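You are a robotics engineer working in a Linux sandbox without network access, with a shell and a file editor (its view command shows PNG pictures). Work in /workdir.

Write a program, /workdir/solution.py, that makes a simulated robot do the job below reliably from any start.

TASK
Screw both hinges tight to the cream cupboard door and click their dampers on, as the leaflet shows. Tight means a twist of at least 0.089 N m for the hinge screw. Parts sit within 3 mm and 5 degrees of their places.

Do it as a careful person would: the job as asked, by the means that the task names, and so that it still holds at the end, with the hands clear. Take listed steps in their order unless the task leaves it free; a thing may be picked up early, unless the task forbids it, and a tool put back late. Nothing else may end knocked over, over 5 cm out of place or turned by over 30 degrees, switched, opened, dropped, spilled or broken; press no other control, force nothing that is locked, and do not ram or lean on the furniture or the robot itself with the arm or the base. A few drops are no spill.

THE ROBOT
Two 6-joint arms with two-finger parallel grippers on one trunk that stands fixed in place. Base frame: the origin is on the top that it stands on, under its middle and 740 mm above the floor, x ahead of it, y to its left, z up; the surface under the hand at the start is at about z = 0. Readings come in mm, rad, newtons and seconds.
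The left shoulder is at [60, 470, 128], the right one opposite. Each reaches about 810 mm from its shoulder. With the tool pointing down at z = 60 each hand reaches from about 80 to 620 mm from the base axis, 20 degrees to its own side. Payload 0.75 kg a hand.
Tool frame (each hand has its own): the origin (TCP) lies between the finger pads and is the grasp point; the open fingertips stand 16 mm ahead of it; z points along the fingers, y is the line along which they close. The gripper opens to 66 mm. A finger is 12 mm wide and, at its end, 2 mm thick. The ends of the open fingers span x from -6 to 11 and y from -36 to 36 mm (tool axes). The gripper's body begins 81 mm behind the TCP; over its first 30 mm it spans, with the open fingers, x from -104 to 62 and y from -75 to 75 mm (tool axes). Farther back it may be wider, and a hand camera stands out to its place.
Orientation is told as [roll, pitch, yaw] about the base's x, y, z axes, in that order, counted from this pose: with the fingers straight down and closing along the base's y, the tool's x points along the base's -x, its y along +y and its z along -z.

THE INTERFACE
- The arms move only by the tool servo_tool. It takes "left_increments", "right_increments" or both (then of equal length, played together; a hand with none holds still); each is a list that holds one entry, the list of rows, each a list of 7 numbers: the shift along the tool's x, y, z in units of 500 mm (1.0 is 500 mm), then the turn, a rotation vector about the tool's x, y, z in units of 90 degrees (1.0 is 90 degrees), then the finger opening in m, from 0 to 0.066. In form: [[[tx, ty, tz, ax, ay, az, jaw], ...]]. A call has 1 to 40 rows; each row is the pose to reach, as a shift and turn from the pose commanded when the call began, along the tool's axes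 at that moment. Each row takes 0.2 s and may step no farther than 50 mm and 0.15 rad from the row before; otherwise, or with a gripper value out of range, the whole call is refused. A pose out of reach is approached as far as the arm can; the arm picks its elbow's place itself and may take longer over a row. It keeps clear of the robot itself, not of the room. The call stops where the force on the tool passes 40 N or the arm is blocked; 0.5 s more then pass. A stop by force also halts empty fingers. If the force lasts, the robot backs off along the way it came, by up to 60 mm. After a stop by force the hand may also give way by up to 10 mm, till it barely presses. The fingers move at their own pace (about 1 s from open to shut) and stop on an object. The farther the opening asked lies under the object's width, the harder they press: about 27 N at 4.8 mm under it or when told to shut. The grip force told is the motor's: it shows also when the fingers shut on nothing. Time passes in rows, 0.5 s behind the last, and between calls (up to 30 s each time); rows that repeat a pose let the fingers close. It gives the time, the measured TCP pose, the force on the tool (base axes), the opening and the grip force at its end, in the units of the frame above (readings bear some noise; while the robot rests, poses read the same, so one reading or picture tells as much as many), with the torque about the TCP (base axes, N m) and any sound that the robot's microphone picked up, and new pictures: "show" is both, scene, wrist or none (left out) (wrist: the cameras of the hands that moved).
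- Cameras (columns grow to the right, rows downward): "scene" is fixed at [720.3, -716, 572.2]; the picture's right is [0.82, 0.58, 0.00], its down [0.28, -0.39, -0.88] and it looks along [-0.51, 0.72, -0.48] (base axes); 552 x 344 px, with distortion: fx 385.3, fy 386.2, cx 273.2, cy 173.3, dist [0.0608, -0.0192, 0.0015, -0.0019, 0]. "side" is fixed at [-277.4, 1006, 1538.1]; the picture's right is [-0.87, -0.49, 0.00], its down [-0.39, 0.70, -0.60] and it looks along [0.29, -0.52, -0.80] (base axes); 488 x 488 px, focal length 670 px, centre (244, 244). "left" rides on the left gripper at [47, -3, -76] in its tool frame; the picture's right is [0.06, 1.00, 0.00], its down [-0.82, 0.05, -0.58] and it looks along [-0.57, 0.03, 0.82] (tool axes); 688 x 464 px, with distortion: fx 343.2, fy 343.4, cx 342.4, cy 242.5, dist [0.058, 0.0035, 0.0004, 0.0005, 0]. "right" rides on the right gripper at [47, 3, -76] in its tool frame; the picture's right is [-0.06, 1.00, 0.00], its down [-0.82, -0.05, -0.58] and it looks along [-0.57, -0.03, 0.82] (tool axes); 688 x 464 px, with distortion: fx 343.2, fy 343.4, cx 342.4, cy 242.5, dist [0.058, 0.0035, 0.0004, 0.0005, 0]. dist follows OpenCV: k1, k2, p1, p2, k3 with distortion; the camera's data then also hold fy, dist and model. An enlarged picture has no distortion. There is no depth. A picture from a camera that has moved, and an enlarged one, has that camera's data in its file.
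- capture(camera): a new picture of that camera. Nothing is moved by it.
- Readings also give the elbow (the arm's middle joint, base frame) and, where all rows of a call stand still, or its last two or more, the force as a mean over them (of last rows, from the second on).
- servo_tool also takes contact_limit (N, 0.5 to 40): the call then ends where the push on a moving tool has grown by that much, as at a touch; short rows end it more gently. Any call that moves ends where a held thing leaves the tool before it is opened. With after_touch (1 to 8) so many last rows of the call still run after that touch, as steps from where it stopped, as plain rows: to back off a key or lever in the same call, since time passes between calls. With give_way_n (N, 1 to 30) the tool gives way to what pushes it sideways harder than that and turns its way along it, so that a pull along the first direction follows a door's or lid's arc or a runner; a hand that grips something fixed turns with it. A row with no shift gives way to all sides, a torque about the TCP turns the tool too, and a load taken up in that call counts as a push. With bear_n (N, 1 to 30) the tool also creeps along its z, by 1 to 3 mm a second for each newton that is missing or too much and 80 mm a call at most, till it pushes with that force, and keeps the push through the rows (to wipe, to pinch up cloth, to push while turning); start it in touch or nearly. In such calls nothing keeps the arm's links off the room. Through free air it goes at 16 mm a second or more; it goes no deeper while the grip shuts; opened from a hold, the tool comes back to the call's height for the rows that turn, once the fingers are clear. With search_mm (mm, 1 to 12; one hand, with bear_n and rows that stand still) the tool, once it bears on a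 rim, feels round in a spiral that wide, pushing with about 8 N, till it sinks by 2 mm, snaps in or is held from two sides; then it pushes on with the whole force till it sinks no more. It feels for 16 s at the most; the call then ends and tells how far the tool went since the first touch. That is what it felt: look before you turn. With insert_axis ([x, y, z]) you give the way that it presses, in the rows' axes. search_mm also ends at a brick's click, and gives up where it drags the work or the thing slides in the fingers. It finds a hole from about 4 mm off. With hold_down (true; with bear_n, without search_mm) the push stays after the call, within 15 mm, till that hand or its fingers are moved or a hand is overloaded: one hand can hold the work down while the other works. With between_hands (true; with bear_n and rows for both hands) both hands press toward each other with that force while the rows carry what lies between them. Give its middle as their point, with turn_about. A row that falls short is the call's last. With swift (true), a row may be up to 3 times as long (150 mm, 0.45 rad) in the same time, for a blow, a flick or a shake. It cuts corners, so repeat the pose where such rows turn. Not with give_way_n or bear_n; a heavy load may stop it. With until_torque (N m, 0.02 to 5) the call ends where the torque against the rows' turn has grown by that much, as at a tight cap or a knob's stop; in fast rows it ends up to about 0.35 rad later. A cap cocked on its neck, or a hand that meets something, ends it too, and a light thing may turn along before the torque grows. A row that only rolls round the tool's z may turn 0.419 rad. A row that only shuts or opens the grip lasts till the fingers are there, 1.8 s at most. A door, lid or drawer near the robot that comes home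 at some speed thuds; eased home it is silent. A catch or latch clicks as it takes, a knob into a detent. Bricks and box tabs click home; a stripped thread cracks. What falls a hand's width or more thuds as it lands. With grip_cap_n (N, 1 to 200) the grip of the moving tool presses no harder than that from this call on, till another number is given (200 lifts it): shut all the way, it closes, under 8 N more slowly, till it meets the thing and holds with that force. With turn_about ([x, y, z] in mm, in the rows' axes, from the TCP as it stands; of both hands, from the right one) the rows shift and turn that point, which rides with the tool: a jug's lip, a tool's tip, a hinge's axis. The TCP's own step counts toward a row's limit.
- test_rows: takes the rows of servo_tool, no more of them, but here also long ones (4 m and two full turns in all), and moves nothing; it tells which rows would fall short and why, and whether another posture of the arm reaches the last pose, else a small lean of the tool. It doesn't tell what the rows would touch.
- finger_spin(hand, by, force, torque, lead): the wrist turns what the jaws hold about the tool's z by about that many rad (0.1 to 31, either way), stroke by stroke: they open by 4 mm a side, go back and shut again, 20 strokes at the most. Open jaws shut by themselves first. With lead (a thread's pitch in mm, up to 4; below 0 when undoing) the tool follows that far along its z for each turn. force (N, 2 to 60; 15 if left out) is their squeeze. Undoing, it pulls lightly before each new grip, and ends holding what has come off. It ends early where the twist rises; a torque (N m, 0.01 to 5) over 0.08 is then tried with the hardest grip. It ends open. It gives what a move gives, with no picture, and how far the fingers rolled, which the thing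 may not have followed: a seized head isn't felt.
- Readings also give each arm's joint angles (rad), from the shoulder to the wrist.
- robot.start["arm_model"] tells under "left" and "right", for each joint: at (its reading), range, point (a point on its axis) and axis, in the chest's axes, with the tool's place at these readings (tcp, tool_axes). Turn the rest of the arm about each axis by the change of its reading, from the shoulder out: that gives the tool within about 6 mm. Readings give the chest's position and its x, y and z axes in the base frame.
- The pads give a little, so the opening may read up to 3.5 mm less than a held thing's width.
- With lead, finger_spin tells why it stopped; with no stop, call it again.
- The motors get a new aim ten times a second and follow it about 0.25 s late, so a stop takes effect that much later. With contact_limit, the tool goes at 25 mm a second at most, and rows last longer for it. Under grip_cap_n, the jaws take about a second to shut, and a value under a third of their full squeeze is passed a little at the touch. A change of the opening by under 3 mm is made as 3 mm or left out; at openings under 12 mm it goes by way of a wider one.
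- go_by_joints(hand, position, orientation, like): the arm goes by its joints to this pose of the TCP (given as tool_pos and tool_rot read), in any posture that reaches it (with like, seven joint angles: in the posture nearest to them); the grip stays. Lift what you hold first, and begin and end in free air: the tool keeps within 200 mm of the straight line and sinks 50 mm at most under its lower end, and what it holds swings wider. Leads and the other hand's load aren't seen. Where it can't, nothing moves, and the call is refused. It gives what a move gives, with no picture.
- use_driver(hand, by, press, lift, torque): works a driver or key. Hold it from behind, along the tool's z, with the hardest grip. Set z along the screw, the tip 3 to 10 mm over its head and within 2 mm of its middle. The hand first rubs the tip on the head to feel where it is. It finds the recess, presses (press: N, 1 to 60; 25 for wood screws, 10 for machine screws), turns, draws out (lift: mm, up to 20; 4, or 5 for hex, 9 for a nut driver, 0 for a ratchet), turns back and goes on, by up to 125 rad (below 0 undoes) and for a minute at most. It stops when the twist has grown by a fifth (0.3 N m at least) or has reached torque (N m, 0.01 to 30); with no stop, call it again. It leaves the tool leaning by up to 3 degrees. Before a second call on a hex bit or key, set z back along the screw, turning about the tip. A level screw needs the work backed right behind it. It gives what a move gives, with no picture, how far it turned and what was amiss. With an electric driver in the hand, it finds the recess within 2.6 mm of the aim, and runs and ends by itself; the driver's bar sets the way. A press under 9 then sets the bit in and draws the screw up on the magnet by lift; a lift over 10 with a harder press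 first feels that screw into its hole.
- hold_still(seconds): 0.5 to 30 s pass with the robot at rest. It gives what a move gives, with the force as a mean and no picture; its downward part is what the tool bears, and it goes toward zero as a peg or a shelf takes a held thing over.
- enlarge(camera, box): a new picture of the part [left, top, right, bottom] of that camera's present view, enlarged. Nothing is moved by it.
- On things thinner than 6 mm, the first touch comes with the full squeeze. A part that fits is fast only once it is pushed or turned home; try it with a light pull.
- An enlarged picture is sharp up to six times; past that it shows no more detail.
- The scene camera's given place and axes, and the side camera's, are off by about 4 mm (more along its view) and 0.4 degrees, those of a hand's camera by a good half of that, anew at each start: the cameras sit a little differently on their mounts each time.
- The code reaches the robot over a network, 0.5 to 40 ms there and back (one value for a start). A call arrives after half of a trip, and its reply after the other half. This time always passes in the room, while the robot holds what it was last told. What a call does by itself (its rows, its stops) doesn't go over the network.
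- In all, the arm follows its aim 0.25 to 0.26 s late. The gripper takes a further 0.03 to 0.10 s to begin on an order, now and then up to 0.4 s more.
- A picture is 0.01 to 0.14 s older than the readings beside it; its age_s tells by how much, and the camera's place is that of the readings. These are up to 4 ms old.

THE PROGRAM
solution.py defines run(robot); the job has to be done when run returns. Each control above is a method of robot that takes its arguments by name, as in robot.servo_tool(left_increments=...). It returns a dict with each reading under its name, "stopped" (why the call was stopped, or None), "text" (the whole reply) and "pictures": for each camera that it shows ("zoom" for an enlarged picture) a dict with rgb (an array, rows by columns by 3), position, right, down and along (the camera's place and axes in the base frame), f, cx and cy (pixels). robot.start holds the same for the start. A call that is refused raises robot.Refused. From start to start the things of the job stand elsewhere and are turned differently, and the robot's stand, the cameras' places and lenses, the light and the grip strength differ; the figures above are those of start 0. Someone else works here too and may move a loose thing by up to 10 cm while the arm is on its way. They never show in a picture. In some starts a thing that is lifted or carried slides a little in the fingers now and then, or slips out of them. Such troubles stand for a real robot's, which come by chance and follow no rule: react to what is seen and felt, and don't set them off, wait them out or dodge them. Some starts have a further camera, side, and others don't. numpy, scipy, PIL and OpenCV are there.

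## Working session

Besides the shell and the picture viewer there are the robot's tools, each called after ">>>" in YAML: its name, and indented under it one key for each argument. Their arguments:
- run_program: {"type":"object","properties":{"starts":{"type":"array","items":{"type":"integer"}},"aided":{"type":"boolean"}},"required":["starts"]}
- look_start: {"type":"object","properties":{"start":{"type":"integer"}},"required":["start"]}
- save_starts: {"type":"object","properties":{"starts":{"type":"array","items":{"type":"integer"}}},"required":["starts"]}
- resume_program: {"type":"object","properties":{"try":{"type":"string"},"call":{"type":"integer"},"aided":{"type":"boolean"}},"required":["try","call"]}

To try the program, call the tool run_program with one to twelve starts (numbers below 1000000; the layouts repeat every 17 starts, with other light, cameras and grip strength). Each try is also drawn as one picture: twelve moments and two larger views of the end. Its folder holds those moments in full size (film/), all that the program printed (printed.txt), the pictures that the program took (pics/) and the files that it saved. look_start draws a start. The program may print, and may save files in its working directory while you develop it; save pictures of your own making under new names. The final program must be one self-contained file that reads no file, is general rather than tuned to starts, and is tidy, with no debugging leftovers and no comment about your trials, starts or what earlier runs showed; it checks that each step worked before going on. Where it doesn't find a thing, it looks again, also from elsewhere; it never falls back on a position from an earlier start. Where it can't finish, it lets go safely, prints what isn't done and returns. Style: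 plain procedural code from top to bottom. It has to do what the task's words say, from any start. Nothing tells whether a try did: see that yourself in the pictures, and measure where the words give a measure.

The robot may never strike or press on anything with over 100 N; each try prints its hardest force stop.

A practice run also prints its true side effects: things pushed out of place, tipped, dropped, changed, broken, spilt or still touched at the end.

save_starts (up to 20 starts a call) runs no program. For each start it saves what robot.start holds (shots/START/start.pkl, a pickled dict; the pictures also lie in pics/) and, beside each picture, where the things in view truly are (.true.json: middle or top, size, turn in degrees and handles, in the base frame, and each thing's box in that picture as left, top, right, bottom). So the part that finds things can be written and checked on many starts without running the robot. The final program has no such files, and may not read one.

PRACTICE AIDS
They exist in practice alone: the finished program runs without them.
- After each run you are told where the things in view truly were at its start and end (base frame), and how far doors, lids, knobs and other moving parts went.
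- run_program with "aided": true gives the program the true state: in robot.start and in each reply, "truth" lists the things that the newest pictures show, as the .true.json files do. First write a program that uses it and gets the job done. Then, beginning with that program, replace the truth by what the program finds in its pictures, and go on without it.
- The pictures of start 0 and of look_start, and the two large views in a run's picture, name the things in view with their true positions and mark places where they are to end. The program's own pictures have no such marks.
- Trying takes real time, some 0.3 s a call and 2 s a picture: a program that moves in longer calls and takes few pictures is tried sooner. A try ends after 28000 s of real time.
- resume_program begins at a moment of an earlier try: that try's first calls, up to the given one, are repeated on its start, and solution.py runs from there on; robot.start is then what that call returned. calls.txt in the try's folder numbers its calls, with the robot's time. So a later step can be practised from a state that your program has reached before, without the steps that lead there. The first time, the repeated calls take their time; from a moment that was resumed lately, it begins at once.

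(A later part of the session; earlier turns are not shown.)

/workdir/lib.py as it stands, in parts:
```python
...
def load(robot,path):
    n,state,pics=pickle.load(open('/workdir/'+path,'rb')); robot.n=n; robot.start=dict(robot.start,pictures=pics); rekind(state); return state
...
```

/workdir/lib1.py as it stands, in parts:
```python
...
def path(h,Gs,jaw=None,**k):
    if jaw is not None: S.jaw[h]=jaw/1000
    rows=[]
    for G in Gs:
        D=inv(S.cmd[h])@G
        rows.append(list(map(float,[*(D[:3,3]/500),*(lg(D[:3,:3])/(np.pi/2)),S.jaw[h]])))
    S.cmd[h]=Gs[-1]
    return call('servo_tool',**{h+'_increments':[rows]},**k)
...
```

```bash
cd /workdir; cat src/f_survey.py; cat src/c_door.py
```

```text
# ---------------------------------------------------------------- getting to know the arms and the bench

SPARSE = (slice(2, None, 5), slice(2, None, 5))
COLOUR_HEIGHTS = {'metal': 5.0, 'orange': 12.0, 'green': 170.0, 'yellow': 150.0}


def chroma(picture):
    """For each pixel how much redder than green and how much greener than blue it is."""
    red, green, blue = np.log(blurred(picture['rgb'], 0.9) + 6).transpose(2, 0, 1)
    return np.dstack([red - green, green - blue])


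def in_view(robot, arm, tool, points):
    """Which points the camera sees past the open fingers with the tool at this pose."""
    camera = tool @ arm['mount']
    pixels = project(robot.start['pictures'][arm['side']], points, camera)
    return ((points - camera[:3, 3]) @ camera[:3, 2] > 40) & (sample(arm['open view'], pixels) > 0.5)


def view_door(robot, arm):
    """Adds the present view of the door to the arm's calibration."""
    picture = look(robot, arm)
    found = locate_camera(picture, len(arm['views']) < 4)
    if found is not None:
        arm['views'].append((arm['q'], *found))
        calibrate(arm)
        face = project(picture, grid(np.linspace(-70, 100, 12), np.linspace(-150, 150, 12), [DOOR_TOP]), found[0])
        arm['creams'].append(np.median(sample(chroma(picture), face[sample(picture['free'], face) > 0.5]), axis=0))


def calibrate_arm(robot, job, arm, count, distances, steepest):
    """Looks at the door from postures that differ as much as they can."""
    random, rim, tools = job['random'], door_edges()[0], []
    for _ in range(2500):
        target = np.array([random.uniform(-130, 0), random.uniform(-130, 130), DOOR_TOP])
        rotation = leaned(*random.uniform(-np.pi, np.pi, 2), random.uniform(0, steepest))
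        tools.append(aimed(arm, target, rotation, random.uniform(*distances), random.uniform(0.1, 0.7)))
    tools = (tool for tool in tools if tool[2, 3] > 70 and in_view(robot, arm, tool, BORES).any()
             and in_view(robot, arm, tool, rim).mean() > 0.45)
    choices, visited = list(itertools.islice(viewpoints(job, arm, tools), 120)), [view[0] for view in arm['views']]
    wanted = len(arm['views']) + count
    for _ in range(2 * count):
        if not choices or len(arm['views']) >= wanted:
            break
        novelty = [min([norm((q - old) * [3, 2, 1.5, 1.5, 1.5, 0.5]) for old in visited] + [9]) - 0.1 * effort(arm, q)
                   for q in choices]
        visited.append(choices.pop(np.argmax(novelty)))
        if travel(robot, job, arm, visited[-1]):
            view_door(robot, arm)


def lookout(arm, inward):
    """The joints with the hand high over the bench, and the arm turned toward the middle by an angle."""
    shoulder = SHOULDER[arm['side']]
    waist = -np.sign(shoulder[1]) * inward
    place = shoulder * [1, 1, 0] + level(waist) * 410 + UP * 330
    return backward(arm['side'], pose(place, attitude(0.8 * waist, -0.05)))


def meet_door(robot, job):
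    """Finds the door, which sets the work frame, and gets a first calibration of both arms from high up."""
    arms = list(job['arms'].values())
    for arm in arms:
        arm['open view'] = dress(robot.start['pictures'][arm['side']], arm)['free']
        swing(robot, arm, [lifted(arm, arm['q'], max(330 - tool_now(arm)[2, 3], 15))])
        synchronise(robot, arm)
        swing(robot, arm, [PARKED[1]])
    for arm in arms:
        for waist in (1.0, 0.7, 1.3):
            swing(robot, arm, [lookout(arm, waist)])
            door = find_door(look(robot, arm))
            if door is not None:
                break
        swing(robot, arm, [PARKED[1]])
        if door is None:
            return False
        arm['first base'] = inverse(door)
    for arm in arms:
        arm['base'] = arm['first base']
    for arm in arms:
        calibrate_arm(robot, job, arm, 6, (380, 520), 0.7)
        park(robot, job, arm)
    return all(len(arm['views']) >= 3 for arm in arms)


def colour_masks(arm, picture):
    """The pixels that show bare table or door, and those of each colour of the things."""
    red, yellow = (chroma(picture) - np.median(arm['creams'], axis=0)).transpose(2, 0, 1)
    pixels = grid(*map(np.arange, red.shape), [0])[:, 1::-1]
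    on_door = np.all(abs(on_plane(picture, pixels, DOOR_TOP)[:, :2]) < DOOR_HALF, axis=1).reshape(red.shape)
    bright = blurred(picture['rgb'][..., 1], 0.9) > 0.82 * cv2.medianBlur(picture['rgb'][..., 1].copy(), 31)
    cream = (np.hypot(red, 0.7 * yellow) < 0.06) & bright
    yellow = yellow - np.median(np.r_[yellow[(red > 0.14) & (red < 0.42)], 0])        # now counted from the table's
    grey = red < np.maximum(cv2.medianBlur(np.clip(500 * red, 0, 255).astype(np.uint8), 31) / 500 - 0.05, 0.06)
    return {'bare': np.where(on_door, cream, ~grey & (red < 0.45) & (yellow < 0.03 + 0.1 * red)),
            'metal': grey & (red < 0.2) & (yellow < np.where(bright & on_door, 0.01, 0.04)),
            'orange': (red > 0.22) & (yellow > 0.17) & (yellow < 1.5 * red + 0.05),
            'green': (red < -0.15) & (yellow > 0.4 * red + 0.11), 'yellow': (red > 0) & (yellow > 0.3 + 0.7 * red)}


def note_picture(job, arm, picture):
    """Clears the cells of the map that the picture shows bare, and counts the colours over the others."""
    masks, eye = colour_masks(arm, picture), picture['pose'][:3, 3]

    def distances(mask, height):
        """For each cell how far it lies from the mask's edge, inside of it, as a share of the likely error."""
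        points = CELLS + np.maximum(FLOOR, height)[..., None] * UP
        pixels, depth = project(picture, points), (points - eye) @ picture['pose'][:3, 2]
        inside = sample(cv2.distanceTransform(mask.astype(np.uint8), cv2.DIST_L2, 3), pixels)
        steep = norm((CELLS - eye)[..., :2], axis=-1) < 1.3 * eye[2]
        seen = steep & (depth > 40) & (sample(picture['free'], pixels) > 0.9)
        return inside * depth / picture['f'] / (2 + 0.005 * abs(depth)), seen

    inside, seen = distances(masks['bare'] & (picture['free'] > 0.5), 2.0)
    job['occupied'] &= ~(seen & (inside > 1))
    job['sightings'] += seen
    for colour, height in COLOUR_HEIGHTS.items():
        outside, seen = distances(~masks[colour], height)
        job['votes'][colour] += seen * np.where(outside < 1, 1, -1)
    update_heights(job)


def survey(robot, job, arm, wanted):
    """Takes pictures till the wanted cells of the map are known to be bare or have been seen three times."""
    if not wanted.any():
        return
    ready_to_look(arm)
    random, points = job['random'], CELLS[SPARSE]
    tools = (aimed(arm, target, leaned(*random.uniform(-np.pi, np.pi, 2), random.uniform(0, 0.6)),
                   random.uniform(290, 480), random.uniform(0.1, 0.6)) for target in random.choice(CELLS[wanted], 1500))
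    choices = list(itertools.islice(viewpoints(job, arm, tools), 200))
    covers = [in_view(robot, arm, tool, points) & (norm((points - tool[:3, 3])[..., :2], axis=-1) < tool[2, 3] + 30)
              for tool in (tool_at(arm, q) for q in choices)]
    for _ in range(14):
        need = (wanted * job['occupied'] * np.maximum(1 - job['sightings'] / 3, 0) ** 1.5)[SPARSE]
        gains = [need[cells].sum() / (1 + 0.06 * effort(arm, q)) for q, cells in zip(choices, covers)]
        if max(gains, default=0) < 0.005 * wanted[SPARSE].sum() + 1:
            break
        covers.pop(np.argmax(gains))
        if travel(robot, job, arm, choices.pop(np.argmax(gains))):
            note_picture(job, arm, look(robot, arm))


def survey_again(robot, job, wanted):
    """Forgets what lay on these cells, and has each arm look at those on its side."""
    wanted = wanted & job['bench']
    job['occupied'] |= wanted
    job['tried'] &= ~wanted
    for counts in [job['sightings'], *job['votes'].values()]:
        counts[wanted] = 0
    update_heights(job)
    for arm in job['arms'].values():
        other = arm['other']
        nearer = norm(CELLS - shoulder_of(arm), axis=-1) < norm(CELLS - shoulder_of(other), axis=-1) + 80
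        if (nearer & wanted & job['occupied'] & (job['sightings'] < 2)).sum() > 200 and park(robot, job, other):
            survey(robot, job, arm, wanted & nearer)


def strongest(weights, size):
    """Where a patch of this size holds the most weight."""
    score = cv2.blur(weights.astype(np.float32), (int(size / CELL) | 1,) * 2)
    return CELLS[np.unravel_index(score.argmax(), score.shape)]


def map_tall_things(job):
    """Takes wide things for tall ones, save for the arms' own feet, and guesses where the electric driver stands."""
    occupied = job['occupied'] & (FLOOR == 0)
    wide = occupied & (widened(widened(~occupied, 36) == 0, 48) > 0)
    job['tall'] = TALL * wide
    for arm in job['arms'].values():
        job['tall'][disc(shoulder_of(arm), 190)] = 0
        job['tall'][disc(shoulder_of(arm), 70)] = 200
        job['tall'][disc(arm['base'][:3, 3], 60)] = 80
        job['tall'][disc(arm['base'][:3, 3], 38)] = 1000
        job['bench'] &= ~disc(shoulder_of(arm), 120)
    green = strongest(job['votes']['green'] * occupied, 30)
    yellow = strongest(job['votes']['yellow'] * occupied * disc(green, 130), 18)
    job['driver'] = pose(green + UP * STANDING, about_z(heading(yellow - green) + np.pi / 2))
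    door_rims = (widened(FLOOR, 10) > 0) & (widened(FLOOR == 0, 10) > 0) | disc(BORES[0], 31) | disc(BORES[1], 31)
    job['occupied'] &= ~door_rims
    job['bench'] &= (job['tall'] == 0) & ~wide & ~door_rims
    update_heights(job)


def map_tool_block(job, driver_height):
    """Enters the tool block in the map, with the electric driver and the hand driver that stands to its right."""
    block = footprint(apply(job['driver'], grid([-35, 35], [-138, 52], [0])), 6)
    job['tall'] = np.where(block, BLOCK_TOP + 2, job['tall'] * (widened(block, 45) == 0))
    job['tall'][disc(apply(job['driver'], [0, -85, 0]), 24)] = 200
    job['tall'][disc(job['driver'][:3, 3], 34)] = driver_height
    job['bench'] &= ~block
    update_heights(job)


def locate_driver(robot, job):
    """Looks for the electric driver round where it is thought to stand. False if it doesn't show."""
    arm, target = job['arms']['right'], job['driver'][:3, 3] + UP * 30
    ready_to_look(arm)
    frames = [job['driver'] @ pose(rotation=about_z(step * 0.15)) for step in range(-4, 5)]
    for q, _ in watch_posts(dict(job, tall=FLOOR), arm, target, (260, 340), (0.3, 0.8))[:4]:
        if travel(robot, job, arm, q):
            picture = green_only(look(robot, arm))
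            frame = match(picture, handle_model, frames, 110, 2.0, [8, 8, 0.3, 0, 0, 0.15], lying=True)
            if frame is not None:
                job['driver'] = frame
                map_tool_block(job, 230)
                return True
    return False


def new_job(robot):
    job = dict(arms=new_arms(robot.start), random=np.random.default_rng(1), home=None,
               tall=np.full(FLOOR.shape, TALL), occupied=np.ones(FLOOR.shape, bool), sightings=np.zeros(FLOOR.shape),
               tried=np.zeros(FLOOR.shape, bool), votes={colour: np.zeros(FLOOR.shape) for colour in COLOUR_HEIGHTS})
    update_heights(job)
    return job


def get_ready(robot, job):
    """Calibrates the arms and maps the bench."""
    if not meet_door(robot, job):
        return False
    left, right = job['arms'].values()
    ahead, aside, _ = np.moveaxis(apply(inverse(left['base']), CELLS), -1, 0)
    job['bench'] = ((ahead > 30) & (ahead < 720) & (abs(aside) < 620)
                    & (disc(shoulder_of(left), 680) | disc(shoulder_of(right), 680) | (FLOOR > 0)))
    survey_again(robot, job, job['bench'])
    map_tall_things(job)
    park(robot, job, left)
    locate_driver(robot, job)
    for arm in (right, left):
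        park(robot, job, arm['other'])
        calibrate_arm(robot, job, arm, 9, (170, 300), 0.85)
    return True


# ---------------------------------------------------------------- pictures


def project(picture, points, camera=None):
    camera = picture['pose'] if camera is None else camera
    local = (np.asarray(points, float) - camera[:3, 3]) @ camera[:3, :3]
    depth = np.maximum(local[..., 2], 1e-3)
    x, y = local[..., 0] / depth, local[..., 1] / depth
    if 'dist' in picture:
        k1, k2, p1, p2, k3 = picture['dist']
        r2 = np.minimum(x * x + y * y, 4)
        scale = 1 + r2 * (k1 + r2 * (k2 + r2 * k3))
        x, y = x * scale + 2 * p1 * x * y + p2 * (r2 + 2 * x * x), y * scale + p1 * (r2 + 2 * y * y) + 2 * p2 * x * y
    return np.stack([picture['f'] * x + picture['cx'], picture.get('fy', picture['f']) * y + picture['cy']], -1)


def rays(picture, pixels):
    fx, fy = picture['f'], picture.get('fy', picture['f'])
    matrix = np.array([[fx, 0, picture['cx']], [0, fy, picture['cy']], [0, 0, 1]])
    flat = cv2.undistortPoints(np.array(pixels, float).reshape(-1, 1, 2), matrix,
                               np.array(picture.get('dist', np.zeros(5)), float)).reshape(-1, 2)
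    return np.c_[flat, np.ones(len(flat))] @ picture['pose'][:3, :3].T


def on_plane(picture, pixels, height):
    eye, ways = picture['pose'][:3, 3], rays(picture, pixels)
    return eye + ways * ((height - eye[2]) / np.minimum(ways[:, 2], -0.05))[:, None]


def sample(image, pixels):
    """The image's values at these pixels, and zero outside of it."""
    flat = np.clip(pixels, -9, 9999).astype(np.float32).reshape(-1, 2)
    block = np.vstack([flat, np.zeros((-len(flat) % 512, 2), np.float32)]).reshape(-1, 512, 2)
    values = cv2.remap(image, block, None, cv2.INTER_LINEAR)
    return values.reshape((-1,) + image.shape[2:])[:len(flat)].reshape(pixels.shape[:-1] + image.shape[2:])


def blurred(image, sigma):
    return cv2.GaussianBlur(np.asarray(image, np.float32), (0, 0), sigma)


def finger_points(width, sign):
    """Corners of one finger in the tool frame."""
    sections = [(16, -2.6, 6.9, 1.8), (-10, -7, 12, 9), (-45, -16, 20, 24), (-81, -20, 20, 26)]
    return np.array([[x, sign * (width / 2 + y), z] for z, x0, x1, thick in sections
                     for x in (x0, x1) for y in (0, thick)], float)


def without_fingers(picture, arm):
    """The picture with this arm's fingers taken out of its mask of free pixels."""
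    free = picture['free'].astype(np.uint8)
    for sign in (-1, 1):
        corners = project(picture, apply(tool_now(arm), finger_points(arm['width'], sign)[:12]))
        cv2.fillConvexPoly(free, cv2.convexHull(np.clip(corners, -9999, 9999).astype(np.int32)), 0)
    return dict(picture, free=cv2.erode(free, np.ones((9, 9), np.uint8), borderValue=0).astype(np.float32))


def dress(picture, arm):
    """Adds the camera's true pose, and a mask of what the hand's own fingers leave free."""
    return without_fingers(dict(picture, pose=camera_now(arm), free=np.ones(picture['rgb'].shape[:2])), arm)


def look(robot, arm):
    return dress(robot.capture(camera=arm['side'])['pictures'][arm['side']], arm)


def zoom(robot, arm, centre, radius):
    """An enlarged picture of the ball round a point, or None if that is out of view."""
    lens, camera = robot.start['pictures'][arm['side']], camera_now(arm)
    middle = project(lens, centre, camera)
    half = max(39.0, lens['f'] * radius / max((centre - camera[:3, 3]) @ camera[:3, 2], 30))
    size = np.array(lens['rgb'].shape[1::-1])
    if np.any(middle < 0) or np.any(middle > size):
        return None
    half = np.minimum([1.48 * half, half], size / 2)
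    middle = np.clip(middle, half, size - half)
    box = np.r_[middle - half, middle + half].round().astype(int).tolist()
    return dress(robot.enlarge(camera=arm['side'], box=box)['pictures']['zoom'], arm)


# ---------------------------------------------------------------- the door, and calibration on it

DOOR_HALF = np.array([123.0, 173.0])
DOOR_TOP = 18.0
BORES = np.array([[-100.5, 100.0, DOOR_TOP], [-100.5, -100.0, DOOR_TOP]])
BORE_RADIUS = 17.4
SCREW_PLACES = np.array([[6.0, 24.0, 0.0], [6.0, -24.0, 0.0]])       # from the middle of a cup
PILOTS = (BORES[:, None] + SCREW_PLACES).reshape(-1, 3)
CALIBRATION_SPREAD = np.r_[[0.04] * 6, [3, 3, 5, 0.005, 0.005, 0.005], [60, 60, 5, 0.008, 0.008, 0.05]]


def ring(centre, radius, count):
    angles = np.arange(count) * 2 * np.pi / count
    outward = np.c_[np.cos(angles), np.sin(angles), np.zeros(count)]
    return np.asarray(centre, float) + radius * outward, outward


def outline(corners, height, spacing):
    """Points along a counter-clockwise polygon, with their outward normals."""
    points, normals = [], []
    for a, b in zip(np.array(corners, float), np.roll(corners, -1, 0)):
        count = max(1, int(round(norm(b - a) / spacing)))
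        for t in (np.arange(count) + 0.5) / count:
            points.append([*(a + (b - a) * t), height])
            normals.append(np.array([b[1] - a[1], a[0] - b[0], 0]) / norm(b - a))
    return np.array(points), np.array(normals)


def rectangle(x0, x1, y0, y1):
    return [(x0, y0), (x1, y0), (x1, y1), (x0, y1)]


def door_edges():
    """Points on the rim of the door's top face, with normals that point away from the cream."""
    parts = [outline(rectangle(-DOOR_HALF[0], DOOR_HALF[0], -DOOR_HALF[1], DOOR_HALF[1]), DOOR_TOP, 6.5)]
    for bore in BORES:
        points, outward = ring(bore, BORE_RADIUS, 28)
        parts.append((points, -outward))
    return np.vstack([p for p, _ in parts]), np.vstack([n for _, n in parts])


def edge_normals(picture, points, normals, tangents, camera=None):
    """The pixels of edge points and the edges' normals in the picture."""
    pixels = project(picture, points, camera)
    along = project(picture, points + 0.3 * tangents, camera) - pixels
    across = np.stack([along[..., 1], -along[..., 0]], -1) / (norm(along, axis=-1)[..., None] + 1e-9)
    side = ((project(picture, points + 0.3 * normals, camera) - pixels) * across).sum(-1)
    return pixels, across * np.where(side < 0, -1, 1)[..., None]


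def peaks(strength, offsets):
    """For each row the offset of its highest value, finer than the sampling, and that value."""
    best = np.clip(strength.argmax(1), 1, len(offsets) - 2)
    a, b, c = (strength[np.arange(len(best)), best + k] for k in (-1, 0, 1))
    fine = np.clip(0.5 * (a - c) / np.minimum(a - 2 * b + c, -1e-6), -1, 1)
    return offsets[best] + fine * (offsets[1] - offsets[0]), b


def find_pilots(picture, camera, green, cream):
    """Which pilot holes show as dark dots near their expected pixels, and where."""
    found, pixels = [], []
    for i, expected in enumerate(project(picture, PILOTS, camera)):
        radius = picture['f'] * 2.3 / max((PILOTS[i] - camera[:3, 3]) @ camera[:3, 2], 30)
        half = int(2 * radius + 7)
        x, y = expected.round().astype(int) - half
        patch = green[max(y, 0):max(y + 2 * half + 1, 0), max(x, 0):max(x + 2 * half + 1, 0)]
        if patch.shape != (2 * half + 1, 2 * half + 1):
            continue
        labels, count = ndimage.label(patch < 0.8 * cream)
        for label in range(1, count + 1):
            dot = labels == label
            if dot.sum() != dot[1:-1, 1:-1].sum() or dot.sum() > 12 * radius ** 2 + 20:
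                continue
            dot = ndimage.binary_dilation(dot, iterations=2)
            around = np.median(patch[ndimage.binary_dilation(dot) & ~dot])
            weights = np.clip(around - patch, 0, 0.5 * around) * dot + 1e-9
            centre = np.array(ndimage.center_of_mass(weights))[::-1] + (x, y)
            if norm(centre - expected) < 4:
                found.append(i)
                pixels.append(centre)
    return found, np.array(pixels).reshape(-1, 2)


def swing_onto_door(picture, green, cream, points, normals):
    """Turns the camera till the door's rim lies between cream and table."""
    rgb, camera = picture['rgb'].astype(np.float32), picture['pose']
    red = (rgb[..., 0] > 1.2 * rgb[..., 2]) & (green < 0.8 * cream)
    for width, step, count in ((7.5, 0.044, 3), (3.75, 0.017, 2)):
        inner, outer = blurred(green > 0.85 * cream, width / 3), blurred(red, width / 3)
        span = np.arange(-count, count + 1) * step
        cameras = [camera @ pose(rotation=turn(v)) for v in grid(span, span, span)]
        camera = max(cameras, key=lambda c: (sample(inner, project(picture, points - normals * width, c))
                                             * sample(outer, project(picture, points + normals * width, c))).sum())
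    return camera


def locate_camera(picture, rough):
    """The camera's pose from the door's rim, bores and pilot holes, with its weights; None if it is unsure."""
    green, camera = blurred(picture['rgb'][..., 1], 0.7), picture['pose']
    points, normals = door_edges()
    tangents, on_bore = np.cross(normals, UP), cdist(points, BORES).min(1) < BORE_RADIUS + 1
    face = project(picture, grid(np.linspace(-80, 100, 8), np.linspace(-150, 150, 8), [DOOR_TOP]))
    face = face[sample(picture['free'], face) > 0.5]
    if len(face) < 6:
        return None
    cream = np.percentile(sample(green, face), 80)
    if rough:
        camera = swing_onto_door(picture, green, cream, points, normals)
    for reach in (16, 12, 8, 5, 3, 2)[0 if rough else 2:]:
        pixels, across = edge_normals(picture, points, normals, tangents, camera)
        offsets = np.arange(-reach - 3, reach + 3.01, 0.5)
        profile = sample(green, pixels[:, None] + offsets[:, None] * across[:, None])
        inside = np.c_[np.repeat(profile[:, :1], 3, 1), profile[:, :-7]] > 0.8 * cream
        drop = (profile[:, :-4] - profile[:, 4:]) * inside * (1 - 0.3 * abs(offsets[2:-2]) / (reach + 3))
        offset, strength = peaks(drop, offsets[2:-2])
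        seen = pixels + offset[:, None] * across
        beyond = sample(picture['rgb'], seen + 3 * across).astype(float)
        side_face = ((project(picture, points * [1, 1, 0], camera) - pixels) * across).sum(1)
        distinct = on_bore | (reach > 8) | (side_face < 0.5) | (side_face > reach + 2)
        usable = distinct & (sample(picture['free'], seen) > 0.9)
        table_beyond = beyond[:, 0] > 1.15 * beyond[:, 2]
        good = usable & (strength > 0.08 * cream) & (abs(offset) < reach) & (on_bore | table_beyond)
        if good.sum() < 40:
            return None
        pilots, dots = find_pilots(picture, camera, green, cream) if reach < 6 else ([], np.zeros((0, 2)))

        def errors(change):
            moved = nudged(camera, change * [1, 1, 1, 0.01, 0.01, 0.01])
            return np.r_[((project(picture, points[good], moved) - seen[good]) * across[good]).sum(1),
                         2 * (project(picture, PILOTS[pilots], moved) - dots).ravel(), 0.003 * change]

        fit = least_squares(errors, np.zeros(6), loss='cauchy', f_scale=reach / 5, max_nfev=12)
        camera = nudged(camera, fit.x * [1, 1, 1, 0.01, 0.01, 0.01])
    if np.median(abs(fit.fun)) > 0.35 or np.sum(on_bore & good & (abs(offset) < 1)) < 0.4 * np.sum(on_bore & usable):
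        return None
    information = fit.jac.T @ fit.jac / 0.4 ** 2
    spread = np.linalg.inv(information) + np.diag([0.1, 0.1, 0.1, 0.06, 0.06, 0.06]) ** 2
    return camera, np.linalg.cholesky(np.linalg.inv(spread)).T * [1, 1, 1, 100, 100, 100]


def set_calibration(arm, fit):
    values = fit * CALIBRATION_SPREAD
    arm.update(fit=fit, offset=values[:6], mount=MOUNT[arm['side']] @ pose(values[6:9], turn(values[9:12])),
               base=pose(values[12:15], turn(values[15:])) @ arm['first base'])


def ready_to_look(arm):
    """Puts an empty hand back on its fitted calibration, with its fingers wide open from its next move on."""
    arm['jaw'] = 66.0
    set_calibration(arm, arm['fit'])


def calibrate(arm):
    """Fits joint offsets, camera mount and the arm's place to all its views of the door."""
    def errors(fit):
        set_calibration(arm, fit)
        return np.concatenate([fit] + [weights @ gap(tool_at(arm, q) @ arm['mount'], camera)
                                       for q, camera, weights in arm['views']])

    loss = 'soft_l1' if len(arm['views']) < 8 else 'cauchy'
    set_calibration(arm, least_squares(errors, arm['fit'], loss=loss, f_scale=2.0, max_nfev=10, ftol=1e-3).x)


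def find_door(picture):
    """The door's rough pose, from the largest cream patch of about its size; None without one."""
    cells = grid(np.arange(200, 680, 3), np.arange(-400, 400, 3), [DOOR_TOP]).reshape(160, -1, 3)
    pixels = project(picture, cells)
    rgb = sample(picture['rgb'], pixels).astype(np.float32)
    bright = np.percentile(rgb[..., 1][rgb[..., 1] > 0], 93)
    cream = (rgb[..., 1] > 0.75 * bright) & (rgb[..., 1] > 0.88 * rgb[..., 0]) & (rgb[..., 2] < 0.97 * rgb[..., 1])
    hidden = sample(picture['free'], pixels) < 0.5
    votes = np.where(hidden, 0, np.where(cream, 1, -1)).astype(np.float32)
    size = (2 * DOOR_HALF[::-1] / 3).astype(int)
    score = cv2.blur(votes, tuple(size), borderType=cv2.BORDER_CONSTANT)
    best = np.unravel_index(score.argmax(), score.shape)
    return pose(cells[best] * [1, 1, 0]) if score.max() > 0.25 else None
```

```bash
cd /workdir; python3 - <<'E'
import itertools
L=[l.split() for l in open('runs/060_start305/calls.txt')]
out=[]
for k,g in itertools.groupby(L,key=lambda l:l[3]):
    g=list(g); out.append((int(g[0][0]),float(g[0][1]),k[:4],len(g)))
print(' '.join(f"{a}@{t:.0f}:{k}x{n}" for a,t,k,n in out if 850<t<1500))
import collections
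print(collections.Counter(l[3] for l in L))
E
ls runs/060_start305/pics | grep json | sed -n '200,330p' | tr '\n' ' '; cat dev.py; cat m_full.py; cat build.sh; cat head.py
```

```text
378@853:servx1 379@853:enlax1 380@858:servx7 387@873:enlax2 389@875:servx1 390@875:enlax1 391@877:servx1 392@877:enlax1 393@879:servx5 398@890:enlax2 400@892:servx3 403@898:enlax2 405@900:servx1 406@900:enlax1 407@901:servx1 408@901:enlax1 409@904:servx8 417@921:enlax2 419@924:servx8 427@942:enlax2 429@944:servx8 437@962:enlax2 439@964:servx4 443@981:enlax1 444@982:servx3 447@994:enlax1 448@999:servx9 457@1019:enlax2 459@1021:servx2 461@1027:enlax1 462@1029:servx6 468@1040:enlax1 469@1043:servx6 475@1051:enlax1 476@1059:servx2 478@1062:enlax1 479@1072:servx5 484@1086:enlax2 486@1089:servx8 494@1107:enlax2 496@1109:servx1 497@1109:enlax1 498@1110:servx1 499@1110:enlax1 500@1113:servx4 504@1120:enlax2 506@1122:servx1 507@1122:enlax1 508@1124:servx1 509@1124:enlax1 510@1126:servx4 514@1134:enlax2 516@1136:servx1 517@1136:enlax1 518@1137:servx4 522@1141:enlax1 523@1150:servx3 526@1164:enlax1 527@1165:go_bx1 528@1172:servx2 530@1178:enlax1 531@1180:servx6 537@1188:enlax1 538@1192:servx1 539@1192:enlax1 540@1194:servx7 547@1212:enlax1 548@1214:servx7 555@1225:enlax1 556@1231:servx1 557@1231:enlax1 558@1233:servx6 564@1250:enlax1 565@1252:servx6 571@1261:enlax1 572@1264:servx1 573@1264:enlax1 574@1265:servx8 582@1283:enlax1 583@1288:servx2 585@1294:enlax1 586@1296:servx7 593@1308:enlax1 594@1312:servx1 595@1312:enlax1 596@1314:servx7 603@1330:enlax1 604@1332:servx6 610@1341:enlax1 611@1345:servx1 612@1345:enlax1 613@1347:servx8 621@1367:enlax1 622@1374:servx2 624@1380:enlax1 625@1382:servx5 630@1389:enlax1 631@1394:servx1 632@1394:enlax1 633@1396:servx9 642@1420:enlax1 643@1427:servx2 645@1434:enlax1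 646@1436:servx6 652@1445:enlax1 653@1450:servx1 654@1450:enlax1 655@1452:servx8 663@1472:enlax1 664@1479:servx2 666@1485:enlax1 667@1487:servx7 674@1498:enlax1
Counter({'servo_tool': 1357, 'enlarge': 311, 'capture': 48, 'go_by_joints': 3})
211_zoom.json 217_zoom.json 220_zoom.json 225_zoom.json 228_zoom.json 234_zoom.json 240_zoom.json 242_zoom.json 244_zoom.json 252_zoom.json 254_zoom.json 263_zoom.json 264_zoom.json 271_zoom.json 272_zoom.json 283_zoom.json 284_zoom.json 286_zoom.json 288_zoom.json 298_zoom.json 299_zoom.json 308_zoom.json 309_zoom.json 315_zoom.json 321_zoom.json 328_zoom.json 332_zoom.json 339_zoom.json 340_zoom.json 350_zoom.json 351_zoom.json 360_zoom.json 361_zoom.json 367_zoom.json 374_zoom.json 375_zoom.json 385_zoom.json 386_zoom.json 391_zoom.json 392_zoom.json 394_zoom.json 399_zoom.json 402_zoom.json 404_zoom.json 406_zoom.json 410_left.json 413_right.json 415_right.json 417_zoom.json 419_zoom.json 426_zoom.json 428_zoom.json 437_zoom.json 438_zoom.json 440_zoom.json 442_zoom.json 448_zoom.json 449_zoom.json 453_zoom.json 454_zoom.json 456_zoom.json 458_zoom.json 468_zoom.json 469_zoom.json 478_zoom.json 479_zoom.json 489_zoom.json 490_zoom.json 495_zoom.json 499_zoom.json 510_zoom.json 511_zoom.json 514_zoom.json 521_zoom.json 528_zoom.json 532_zoom.json 538_zoom.json 539_zoom.json 548_zoom.json 549_zoom.json 551_zoom.json 553_zoom.json 559_zoom.json 560_zoom.json 562_zoom.json 564_zoom.json 569_zoom.json 570_zoom.json 572_zoom.json 577_zoom.json 581_zoom.json 586_zoom.json 593_zoom.json 595_zoom.json 603_zoom.json 611_zoom.json 613_zoom.json 621_zoom.json 628_zoom.json 630_zoom.json 639_zoom.json 642_zoom.json 650_zoom.json 653_zoom.json 661_zoom.json 668_zoom.json 670_zoom.json 679_zoom.json 682_zoom.json 689_zoom.json 691_zoom.json 701_zoom.json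 704_zoom.json 711_zoom.json 713_zoom.json 723_zoom.json 726_zoom.json 734_zoom.json 736_zoom.json 743_zoom.json 749_zoom.json 752_zoom.json 759_zoom.json 767_zoom.json 769_zoom.json 776_zoom.json 782_zoom.json 784_zoom.json 792_zoom.json 799_zoom.json 801_zoom.json # ---- dev only
import pickle, time, os
np.set_printoptions(precision=2,suppress=True,linewidth=200)
LOG=[]; PICS=[]
class Spy:
    def __init__(s,robot,n=0): s.r=robot; s.start=robot.start; s.Refused=robot.Refused; s.n=n; s.truth=robot.start.get('truth'); s.t=robot.start.get('time')
    def __getattr__(s,name):
        def f(**k):
            s.n+=1
            r=getattr(s.r,name)(**k)
            if 'time' in r: s.t=r['time']
            if s.n>1600: raise RuntimeError('too long')
            LOG.append((s.n,name,k,{a:b for a,b in r.items() if a not in('pictures',)}))
            return r
        return f
def keep(robot,tag,p,**k):
    if p is not None: PICS.append(dict(p,tag=tag,n=robot.n,free=p['free'].astype(np.uint8),**k))
    return p
def save(robot,name,state):
    for a in state['arms'].values(): a['kind']=a['load']; a['load']=a['load'] and dict(name=a['load']['name'])
    kinds=[a.pop('kind') for a in state['arms'].values()]
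    pickle.dump((robot.n,state,{k:{a:b for a,b in v.items()} for k,v in robot.start['pictures'].items()}),open(f'{name}.pkl','wb')); print('%s@%d'%(name,robot.n),end=' ')
    for a,k in zip(state['arms'].values(),kinds): a['load']=k
def load(robot,path):
    n,state,pics=pickle.load(open('/workdir/'+path,'rb')); robot.n=n; robot.start=dict(robot.start,pictures=pics); rekind(state); return state
def dump():
    pickle.dump(LOG,open('log.pkl','wb')); pickle.dump(PICS,open('pics.pkl','wb'))
def say(robot,arm,tag='',goal=None,point=(0,0,16)):
    r=arm['reply']; h=arm['side']; t=tool_now(arm)
    print(robot.n,tag,h[0],'p',apply(t,point),'' if goal is None else 'miss %s %s'%(apply(t,point)-apply(goal,point),np.degrees(gap(t,goal)[3:])),'F',r[h+'_ft_force'],'w',r[h+'_grip_width'],r[h+'_gripper_force'],r['stopped'] or '')
rad=np.radians

def spy_on(robot):
    """keeps every hand picture, tagged by its caller"""
    import sys
    g=globals(); dress0=g['dress']
    def dress1(p,arm):
        out=dict(dress0(p,arm),n=robot.n)
        PICS.append(dict(out,rgb=cv2.imencode('.jpg',out['rgb'],[cv2.IMWRITE_JPEG_QUALITY,97,cv2.IMWRITE_JPEG_SAMPLING_FACTOR,cv2.IMWRITE_JPEG_SAMPLING_FACTOR_444])[1],free=np.packbits(out['free']>0.5),tag=sys._getframe(2).f_code.co_name,n=robot.n,side=arm['side'],q=arm['q'],width=arm['width'],cream=arm.get('cream'),tool=tool_now(arm)))
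        return out
    g['dress']=dress1
def show(v):
    if isinstance(v,np.ndarray) and v.shape==(4,4): return '<%s z%s>'%(v[:3,3].round(1),v[:3,2])
    if isinstance(v,dict): return v.get('name') or v.get('side','job')[0]
    if isinstance(v,(tuple,list)): return '('+' '.join(show(x) for x in v[:5])+')' if len(v)<6 else '[%d]'%len(v)
    if isinstance(v,(float,np.floating)): return '%.2f'%v
    return str(v)
OUT=[]
def note(*a): OUT.append(' '.join(x if isinstance(x,str) else show(x) for x in a))
def trace(robot):
    """logs the main steps to trace.txt"""
    g=globals()
    def wrap_(name,after):
        if name not in g: return
        f=g[name]
        def w(*a,**k):
            n=robot.n; r=f(*a,**k); x=after(r,*a,**k)
            if x is not None: note('%d-%d'%(n,robot.n),name,*x)
            return r
        g[name]=w
    def fit_note(r,p,model,frames,radius,step,spread,axes,lying):
        for P in PICS[-2:]:
            if P['n']==p.get('n'): P.setdefault('fits',[]).append((model.__name__,r[0],P['pose']@inverse(p['pose'])@r[1],frames[0]))
        return model.__name__,'q',r[0],r[1],'d',gap(r[1],frames[0])[:3] if len(frames)<8 else ''
    wrap_('best_fit',fit_note)
    wrap_('hint',lambda r,j,k:(k,r))
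    wrap_('clear_away',lambda r,*a:('',))
    wrap_('survey_again',lambda r,*a:('',))
    wrap_('travel',lambda r,ro,j,a,q:None if r else ('FAILED',a,q,a['reply']['stopped']))
    wrap_('play',lambda r,ro,a,aims:None if r else ('STOP',a,a['reply']['stopped'],[k for k in a['reply'] if 'reach' in k],apply(tool_now(a),[0,0,16]),a['width']))
    wrap_('hover',lambda r,ro,a,goal,pt,*x:(a,r is not None,'at',apply(tool_now(a),pt),'miss',apply(tool_now(a),pt)-apply(goal,pt)))
    def held(a): return 'held',a['held'][:3,3],'p%.0f'%np.degrees(np.arctan2(-a['held'][0,2],-a['held'][2,2])),'skew%.0f'%np.degrees(a['held'][1,2]),'w',a['width']
    wrap_('find_load',lambda r,p,a,m:(a,r,*held(a),'at',load_now(a)[:3,3]))
    wrap_('register',lambda r,p,a,*x:(a,r,a['base'][:3,3]-(pose(a['fit'][12:15]*CALIBRATION_SPREAD[12:15],turn(a['fit'][15:]*CALIBRATION_SPREAD[15:]))@a['first base'])[:3,3]))
    wrap_('sight_screw',lambda r,ro,a,h:(a,'blind',r,*held(a),'tip',apply(load_now(a),[0,0,-15])-h[:3,3],'axis',load_now(a)[:3,2]))
    wrap_('post_watcher',lambda r,ro,j,w,t,e:(w,r,camera_now(w)[:3,3]-t,e-t))
    wrap_('choose_way',lambda r,*a:(r[0],r[2]))
    wrap_('pick',lambda r,ro,j,a,k,f,gr:(a,k,r,f[:3,3],'w',a['width']))
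    for nm in ('push_screw_in','start_screw','fit_hinge','click_damper_on','set_in'): wrap_(nm,lambda r,ro,j,a,*x:(a,r,x[-1][:3,3] if nm!='set_in' and hasattr(x[-1],'shape') else '',a['heard']))
    wrap_('find_handle',lambda r,ro,a,f:(r,'' if r is None else gap(r,f)[:3],'' if r is None else np.degrees(gap(r,f)[3:]),'tool',tool_now(a)[:3,3]))
    wrap_('check_driver',lambda r,ro,a:(r,'grip',a['held'][:3,3],'tip',apply(a['held'],DRIVER_TIP),a['width']))
    wrap_('sight_bit',lambda r,ro,a,m,s,rr:(None if r is None else r[1],camera_now(a['other'])[:3,3]-s[:3,3]))
    wrap_('locate_bit',lambda r,ro,j,a,m,s,rr:(r,apply(a['held'],DRIVER_TIP),'tip',apply(load_now(a),DRIVER_TIP)-s[:3,3]))
    for nm in ('put_aside','screw_is_in','take_driver','return_driver','drive_screw','bend_wrist','locate_driver'): wrap_(nm,lambda r,*a:(r,))
    wrap_('draw_out',lambda r,ro,a,p:(nose_miss(a,p),a['reply']['right_ft_force']))
    wrap_('relay_way',lambda r,*a:(r[0],r[1],r[3]))
    wrap_('lay_down',lambda r,*a:(r,))
    wrap_('rise',lambda r,ro,a,h,*x:None)
    wrap_('seen_near',lambda r,ro,a,k,s:(None if r is None else gap(r,s),))
    wrap_('install',lambda r,ro,j,k,s,f:(k,'left',len(r),'t',robot.t))
    play0=g['play']
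    import sys
    def play1(ro,a,aims):
        r=play0(ro,a,aims); who=sys._getframe(1).f_code.co_name
        if who in ('set_in','push_screw_in','pick','press_till_snap','feed','return_driver','drive_screw','click_damper_on'):
            note(str(robot.n),'  play in',who,'nose',apply(tool_now(a)@a['held'],a['load']['nose']) if a['load'] else '','tips',apply(tool_now(a),[0,0,16]),'F',a['reply'][a['side']+'_ft_force'],a['heard'])
        return r
    g['play']=play1
def upgrade(job,hinges=True):
    L,R=job['arms']['left'],job['arms']['right']; L['other'],R['other']=R,L
    for a in job['arms'].values():
        if len(a['fit'])==24: a['fit']=np.delete(a['fit'],range(6,12)); a['failures']=[]; calibrate(a)
    if hinges:
        job['tall'][(job['tall']<40)]=0
        for s in HINGE_SLOTS: mark_fitted(job,HINGE,s)
    update_heights(job); return job
def rekind(job):
    for a in job['arms'].values():
        if a['load']: a['load']=globals()[a['load']['name'].upper()]
real_run=run
def saving(robot):
    g=globals()
    def after(name,tag):
        f=g[name]
        def w(ro,job,*a):
            r=f(ro,job,*a); t=tag(*a); note('##',t,str(robot.n))
            if not os.path.exists(t+'.pkl'): save(robot,t,job)
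            return r
        g[name]=w
    after('get_ready',lambda:'cal'); after('install',lambda k,*a:k['name']+'s'); after('drive_screws',lambda *a:'driven')
def run(robot):
    robot=Spy(robot); spy_on(robot); trace(robot); saving(robot)
    try: main(robot)
    finally: dump(); open('trace.txt','w').write('\n'.join(OUT)+'\n')
def revive(robot,run,name='screws'):
    """job state at the resumed moment of a run, from its log"""
    import re
    job=load(robot,'runs/%s/%s.pkl'%(run,name)); L=pickle.load(open('/workdir/runs/%s/log.pkl'%run,'rb')); aims={}
    for n,nm,k,r in L:
        if nm=='go_by_joints': aims[k['hand']]=pose(k['position'],Rotation.from_euler('xyz',k['orientation']).as_matrix()@DOWN)
        if nm=='servo_tool':
            s=list(k)[0].split('_')[0]; row=np.array(k[s+'_increments'][0][-1]); job['arms'][s]['jaw']=row[6]*1000
            if s in aims: aims[s]=aims[s]@pose(row[:3]*500,turn(row[3:6]*np.pi/2))
        if r.get('time')==robot.start['time']: break
    robot.n=n; take_readings(job['arms']['left'],r)
    for s,a in job['arms'].items(): a['aim']=backward(s,aims[s],a['bent'])
    arm=job['arms']['right']; tip=None
    for l in open('/workdir/runs/%s/trace.txt'%run):
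        m=re.match(r'\d+-(\d+) locate_bit True \[(.*?)\]',l)
        if m and int(m.group(1))<=n: tip=np.array(m.group(2).split(),float)
    if tip is not None and arm['width']<45:
        arm['load'],arm['weight']=DRIVER,DRIVER['weight']; arm['held']=aligned(tip,-tip,inverse(DRIVER_GRIP))@pose(-DRIVER_TIP); job['home']=job['driver']; map_tool_block(job,BLOCK_TOP+2)
    return job
SCREW_SLOTS=screw_slots(HINGE_SLOTS)
DAMPER_SLOTS=[h@DAMPER_ON_HINGE for h in HINGE_SLOTS]
def main(robot): real_run(robot)
cd /workdir; cat src/[a-z]_*.py dev.py m.py > solution.py; cat src/[a-z]_*.py dev.py head.py > lib.py; python3 -c "import solution"
SCREW_SLOTS=screw_slots(HINGE_SLOTS)
DAMPER_SLOTS=[h@DAMPER_ON_HINGE for h in HINGE_SLOTS]
```

```bash
cd /workdir; ls runs/060_start305/film; python3 - <<'E'
import json,glob,os
import numpy as np
for f in sorted(glob.glob('runs/060_start305/pics/*.json'),key=lambda f:int(os.path.basename(f).split('_')[0])):
    n=int(os.path.basename(f).split('_')[0])
    if 470<n<660:
        d=json.load(open(f)); print(n,np.round(d['position']).astype(int),np.round(d['along'],2),d.get('camera',''),d.get('time',''))
print(d.keys())
E
```

```text
00_0s.png
01_92s.png
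02_198s.png
03_399s.png
04_770s.png
05_1062s.png
06_1312s.png
07_1800s.png
08_2458s.png
09_3027s.png
10_3545s.png
11_4016s.png
478 [ 231 -100   64] [ 0.89 -0.42 -0.18]  
479 [376  90 118] [-0.15 -0.92 -0.37]  
489 [ 232 -100   63] [ 0.89 -0.42 -0.18]  
490 [376  90 118] [-0.15 -0.92 -0.37]  
495 [ 423 -133   82] [-0.99 -0.02 -0.14]  
499 [ 220 -130   78] [ 0.98 -0.09 -0.16]  
510 [ 221 -134   62] [ 0.98 -0.09 -0.17]  
511 [374  82 113] [-0.17 -0.88 -0.44]  
514 [ 139 -114  122] [-0.04  0.18 -0.98]  
521 [ 138 -105  134] [-0.02  0.03 -1.  ]  
528 [ 150 -109  124] [-0.1   0.11 -0.99]  
532 [313 -46  84] [ 0.13 -0.96 -0.24]  
538 [314 -45  66] [ 0.13 -0.97 -0.23]  
539 [116 -81 140] [ 0.8  -0.36 -0.48]  
548 [311 -46  68] [ 0.17 -0.96 -0.24]  
549 [115 -82 140] [ 0.8  -0.37 -0.48]  
551 [311 -45  62] [ 0.17 -0.96 -0.24]  
553 [311 -45  74] [ 0.17 -0.96 -0.24]  
559 [308 -44  63] [ 0.19 -0.96 -0.2 ]  
560 [114 -82 139] [ 0.8  -0.37 -0.48]  
562 [308 -44  58] [ 0.19 -0.96 -0.2 ]  
564 [308 -43  70] [ 0.19 -0.96 -0.2 ]  
569 [307 -45  67] [ 0.19 -0.96 -0.22]  
570 [114 -83 139] [ 0.8  -0.37 -0.48]  
572 [306 -45  57] [ 0.19 -0.96 -0.22]  
577 [114 -83 139] [ 0.8  -0.37 -0.48]  
581 [102 -41 169] [ 0.17 -0.12 -0.98]  
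586 [141 -87 148] [ 0.04  0.02 -1.  ]  
593 [147 -82 135] [ 0.02 -0.02 -1.  ]  
595 [ 216 -191  128] [ 0.14  0.08 -0.99]  
603 [ 188 -192  137] [-0.01  0.06 -1.  ]  
611 [ 198 -189  127] [-0.09  0.07 -0.99]  
613 [ 120 -185  125] [-0.02  0.09 -1.  ]  
621 [ 118 -180  138] [-0.02  0.03 -1.  ]  
628 [ 128 -187  125] [-0.05  0.15 -0.99]  
630 [ 157 -165  120] [ 0.    0.08 -1.  ]  
639 [ 213 -177  173] [-0.06  0.25 -0.97]  
642 [ 170 -171  138] [-0.11  0.17 -0.98]  
650 [ 177 -169  126] [-0.11  0.15 -0.98]  
653 [  70 -180  127] [ 0.02  0.04 -1.  ]  
dict_keys(['position', 'right', 'down', 'along', 'f', 'cx', 'cy', 'age_s'])
```

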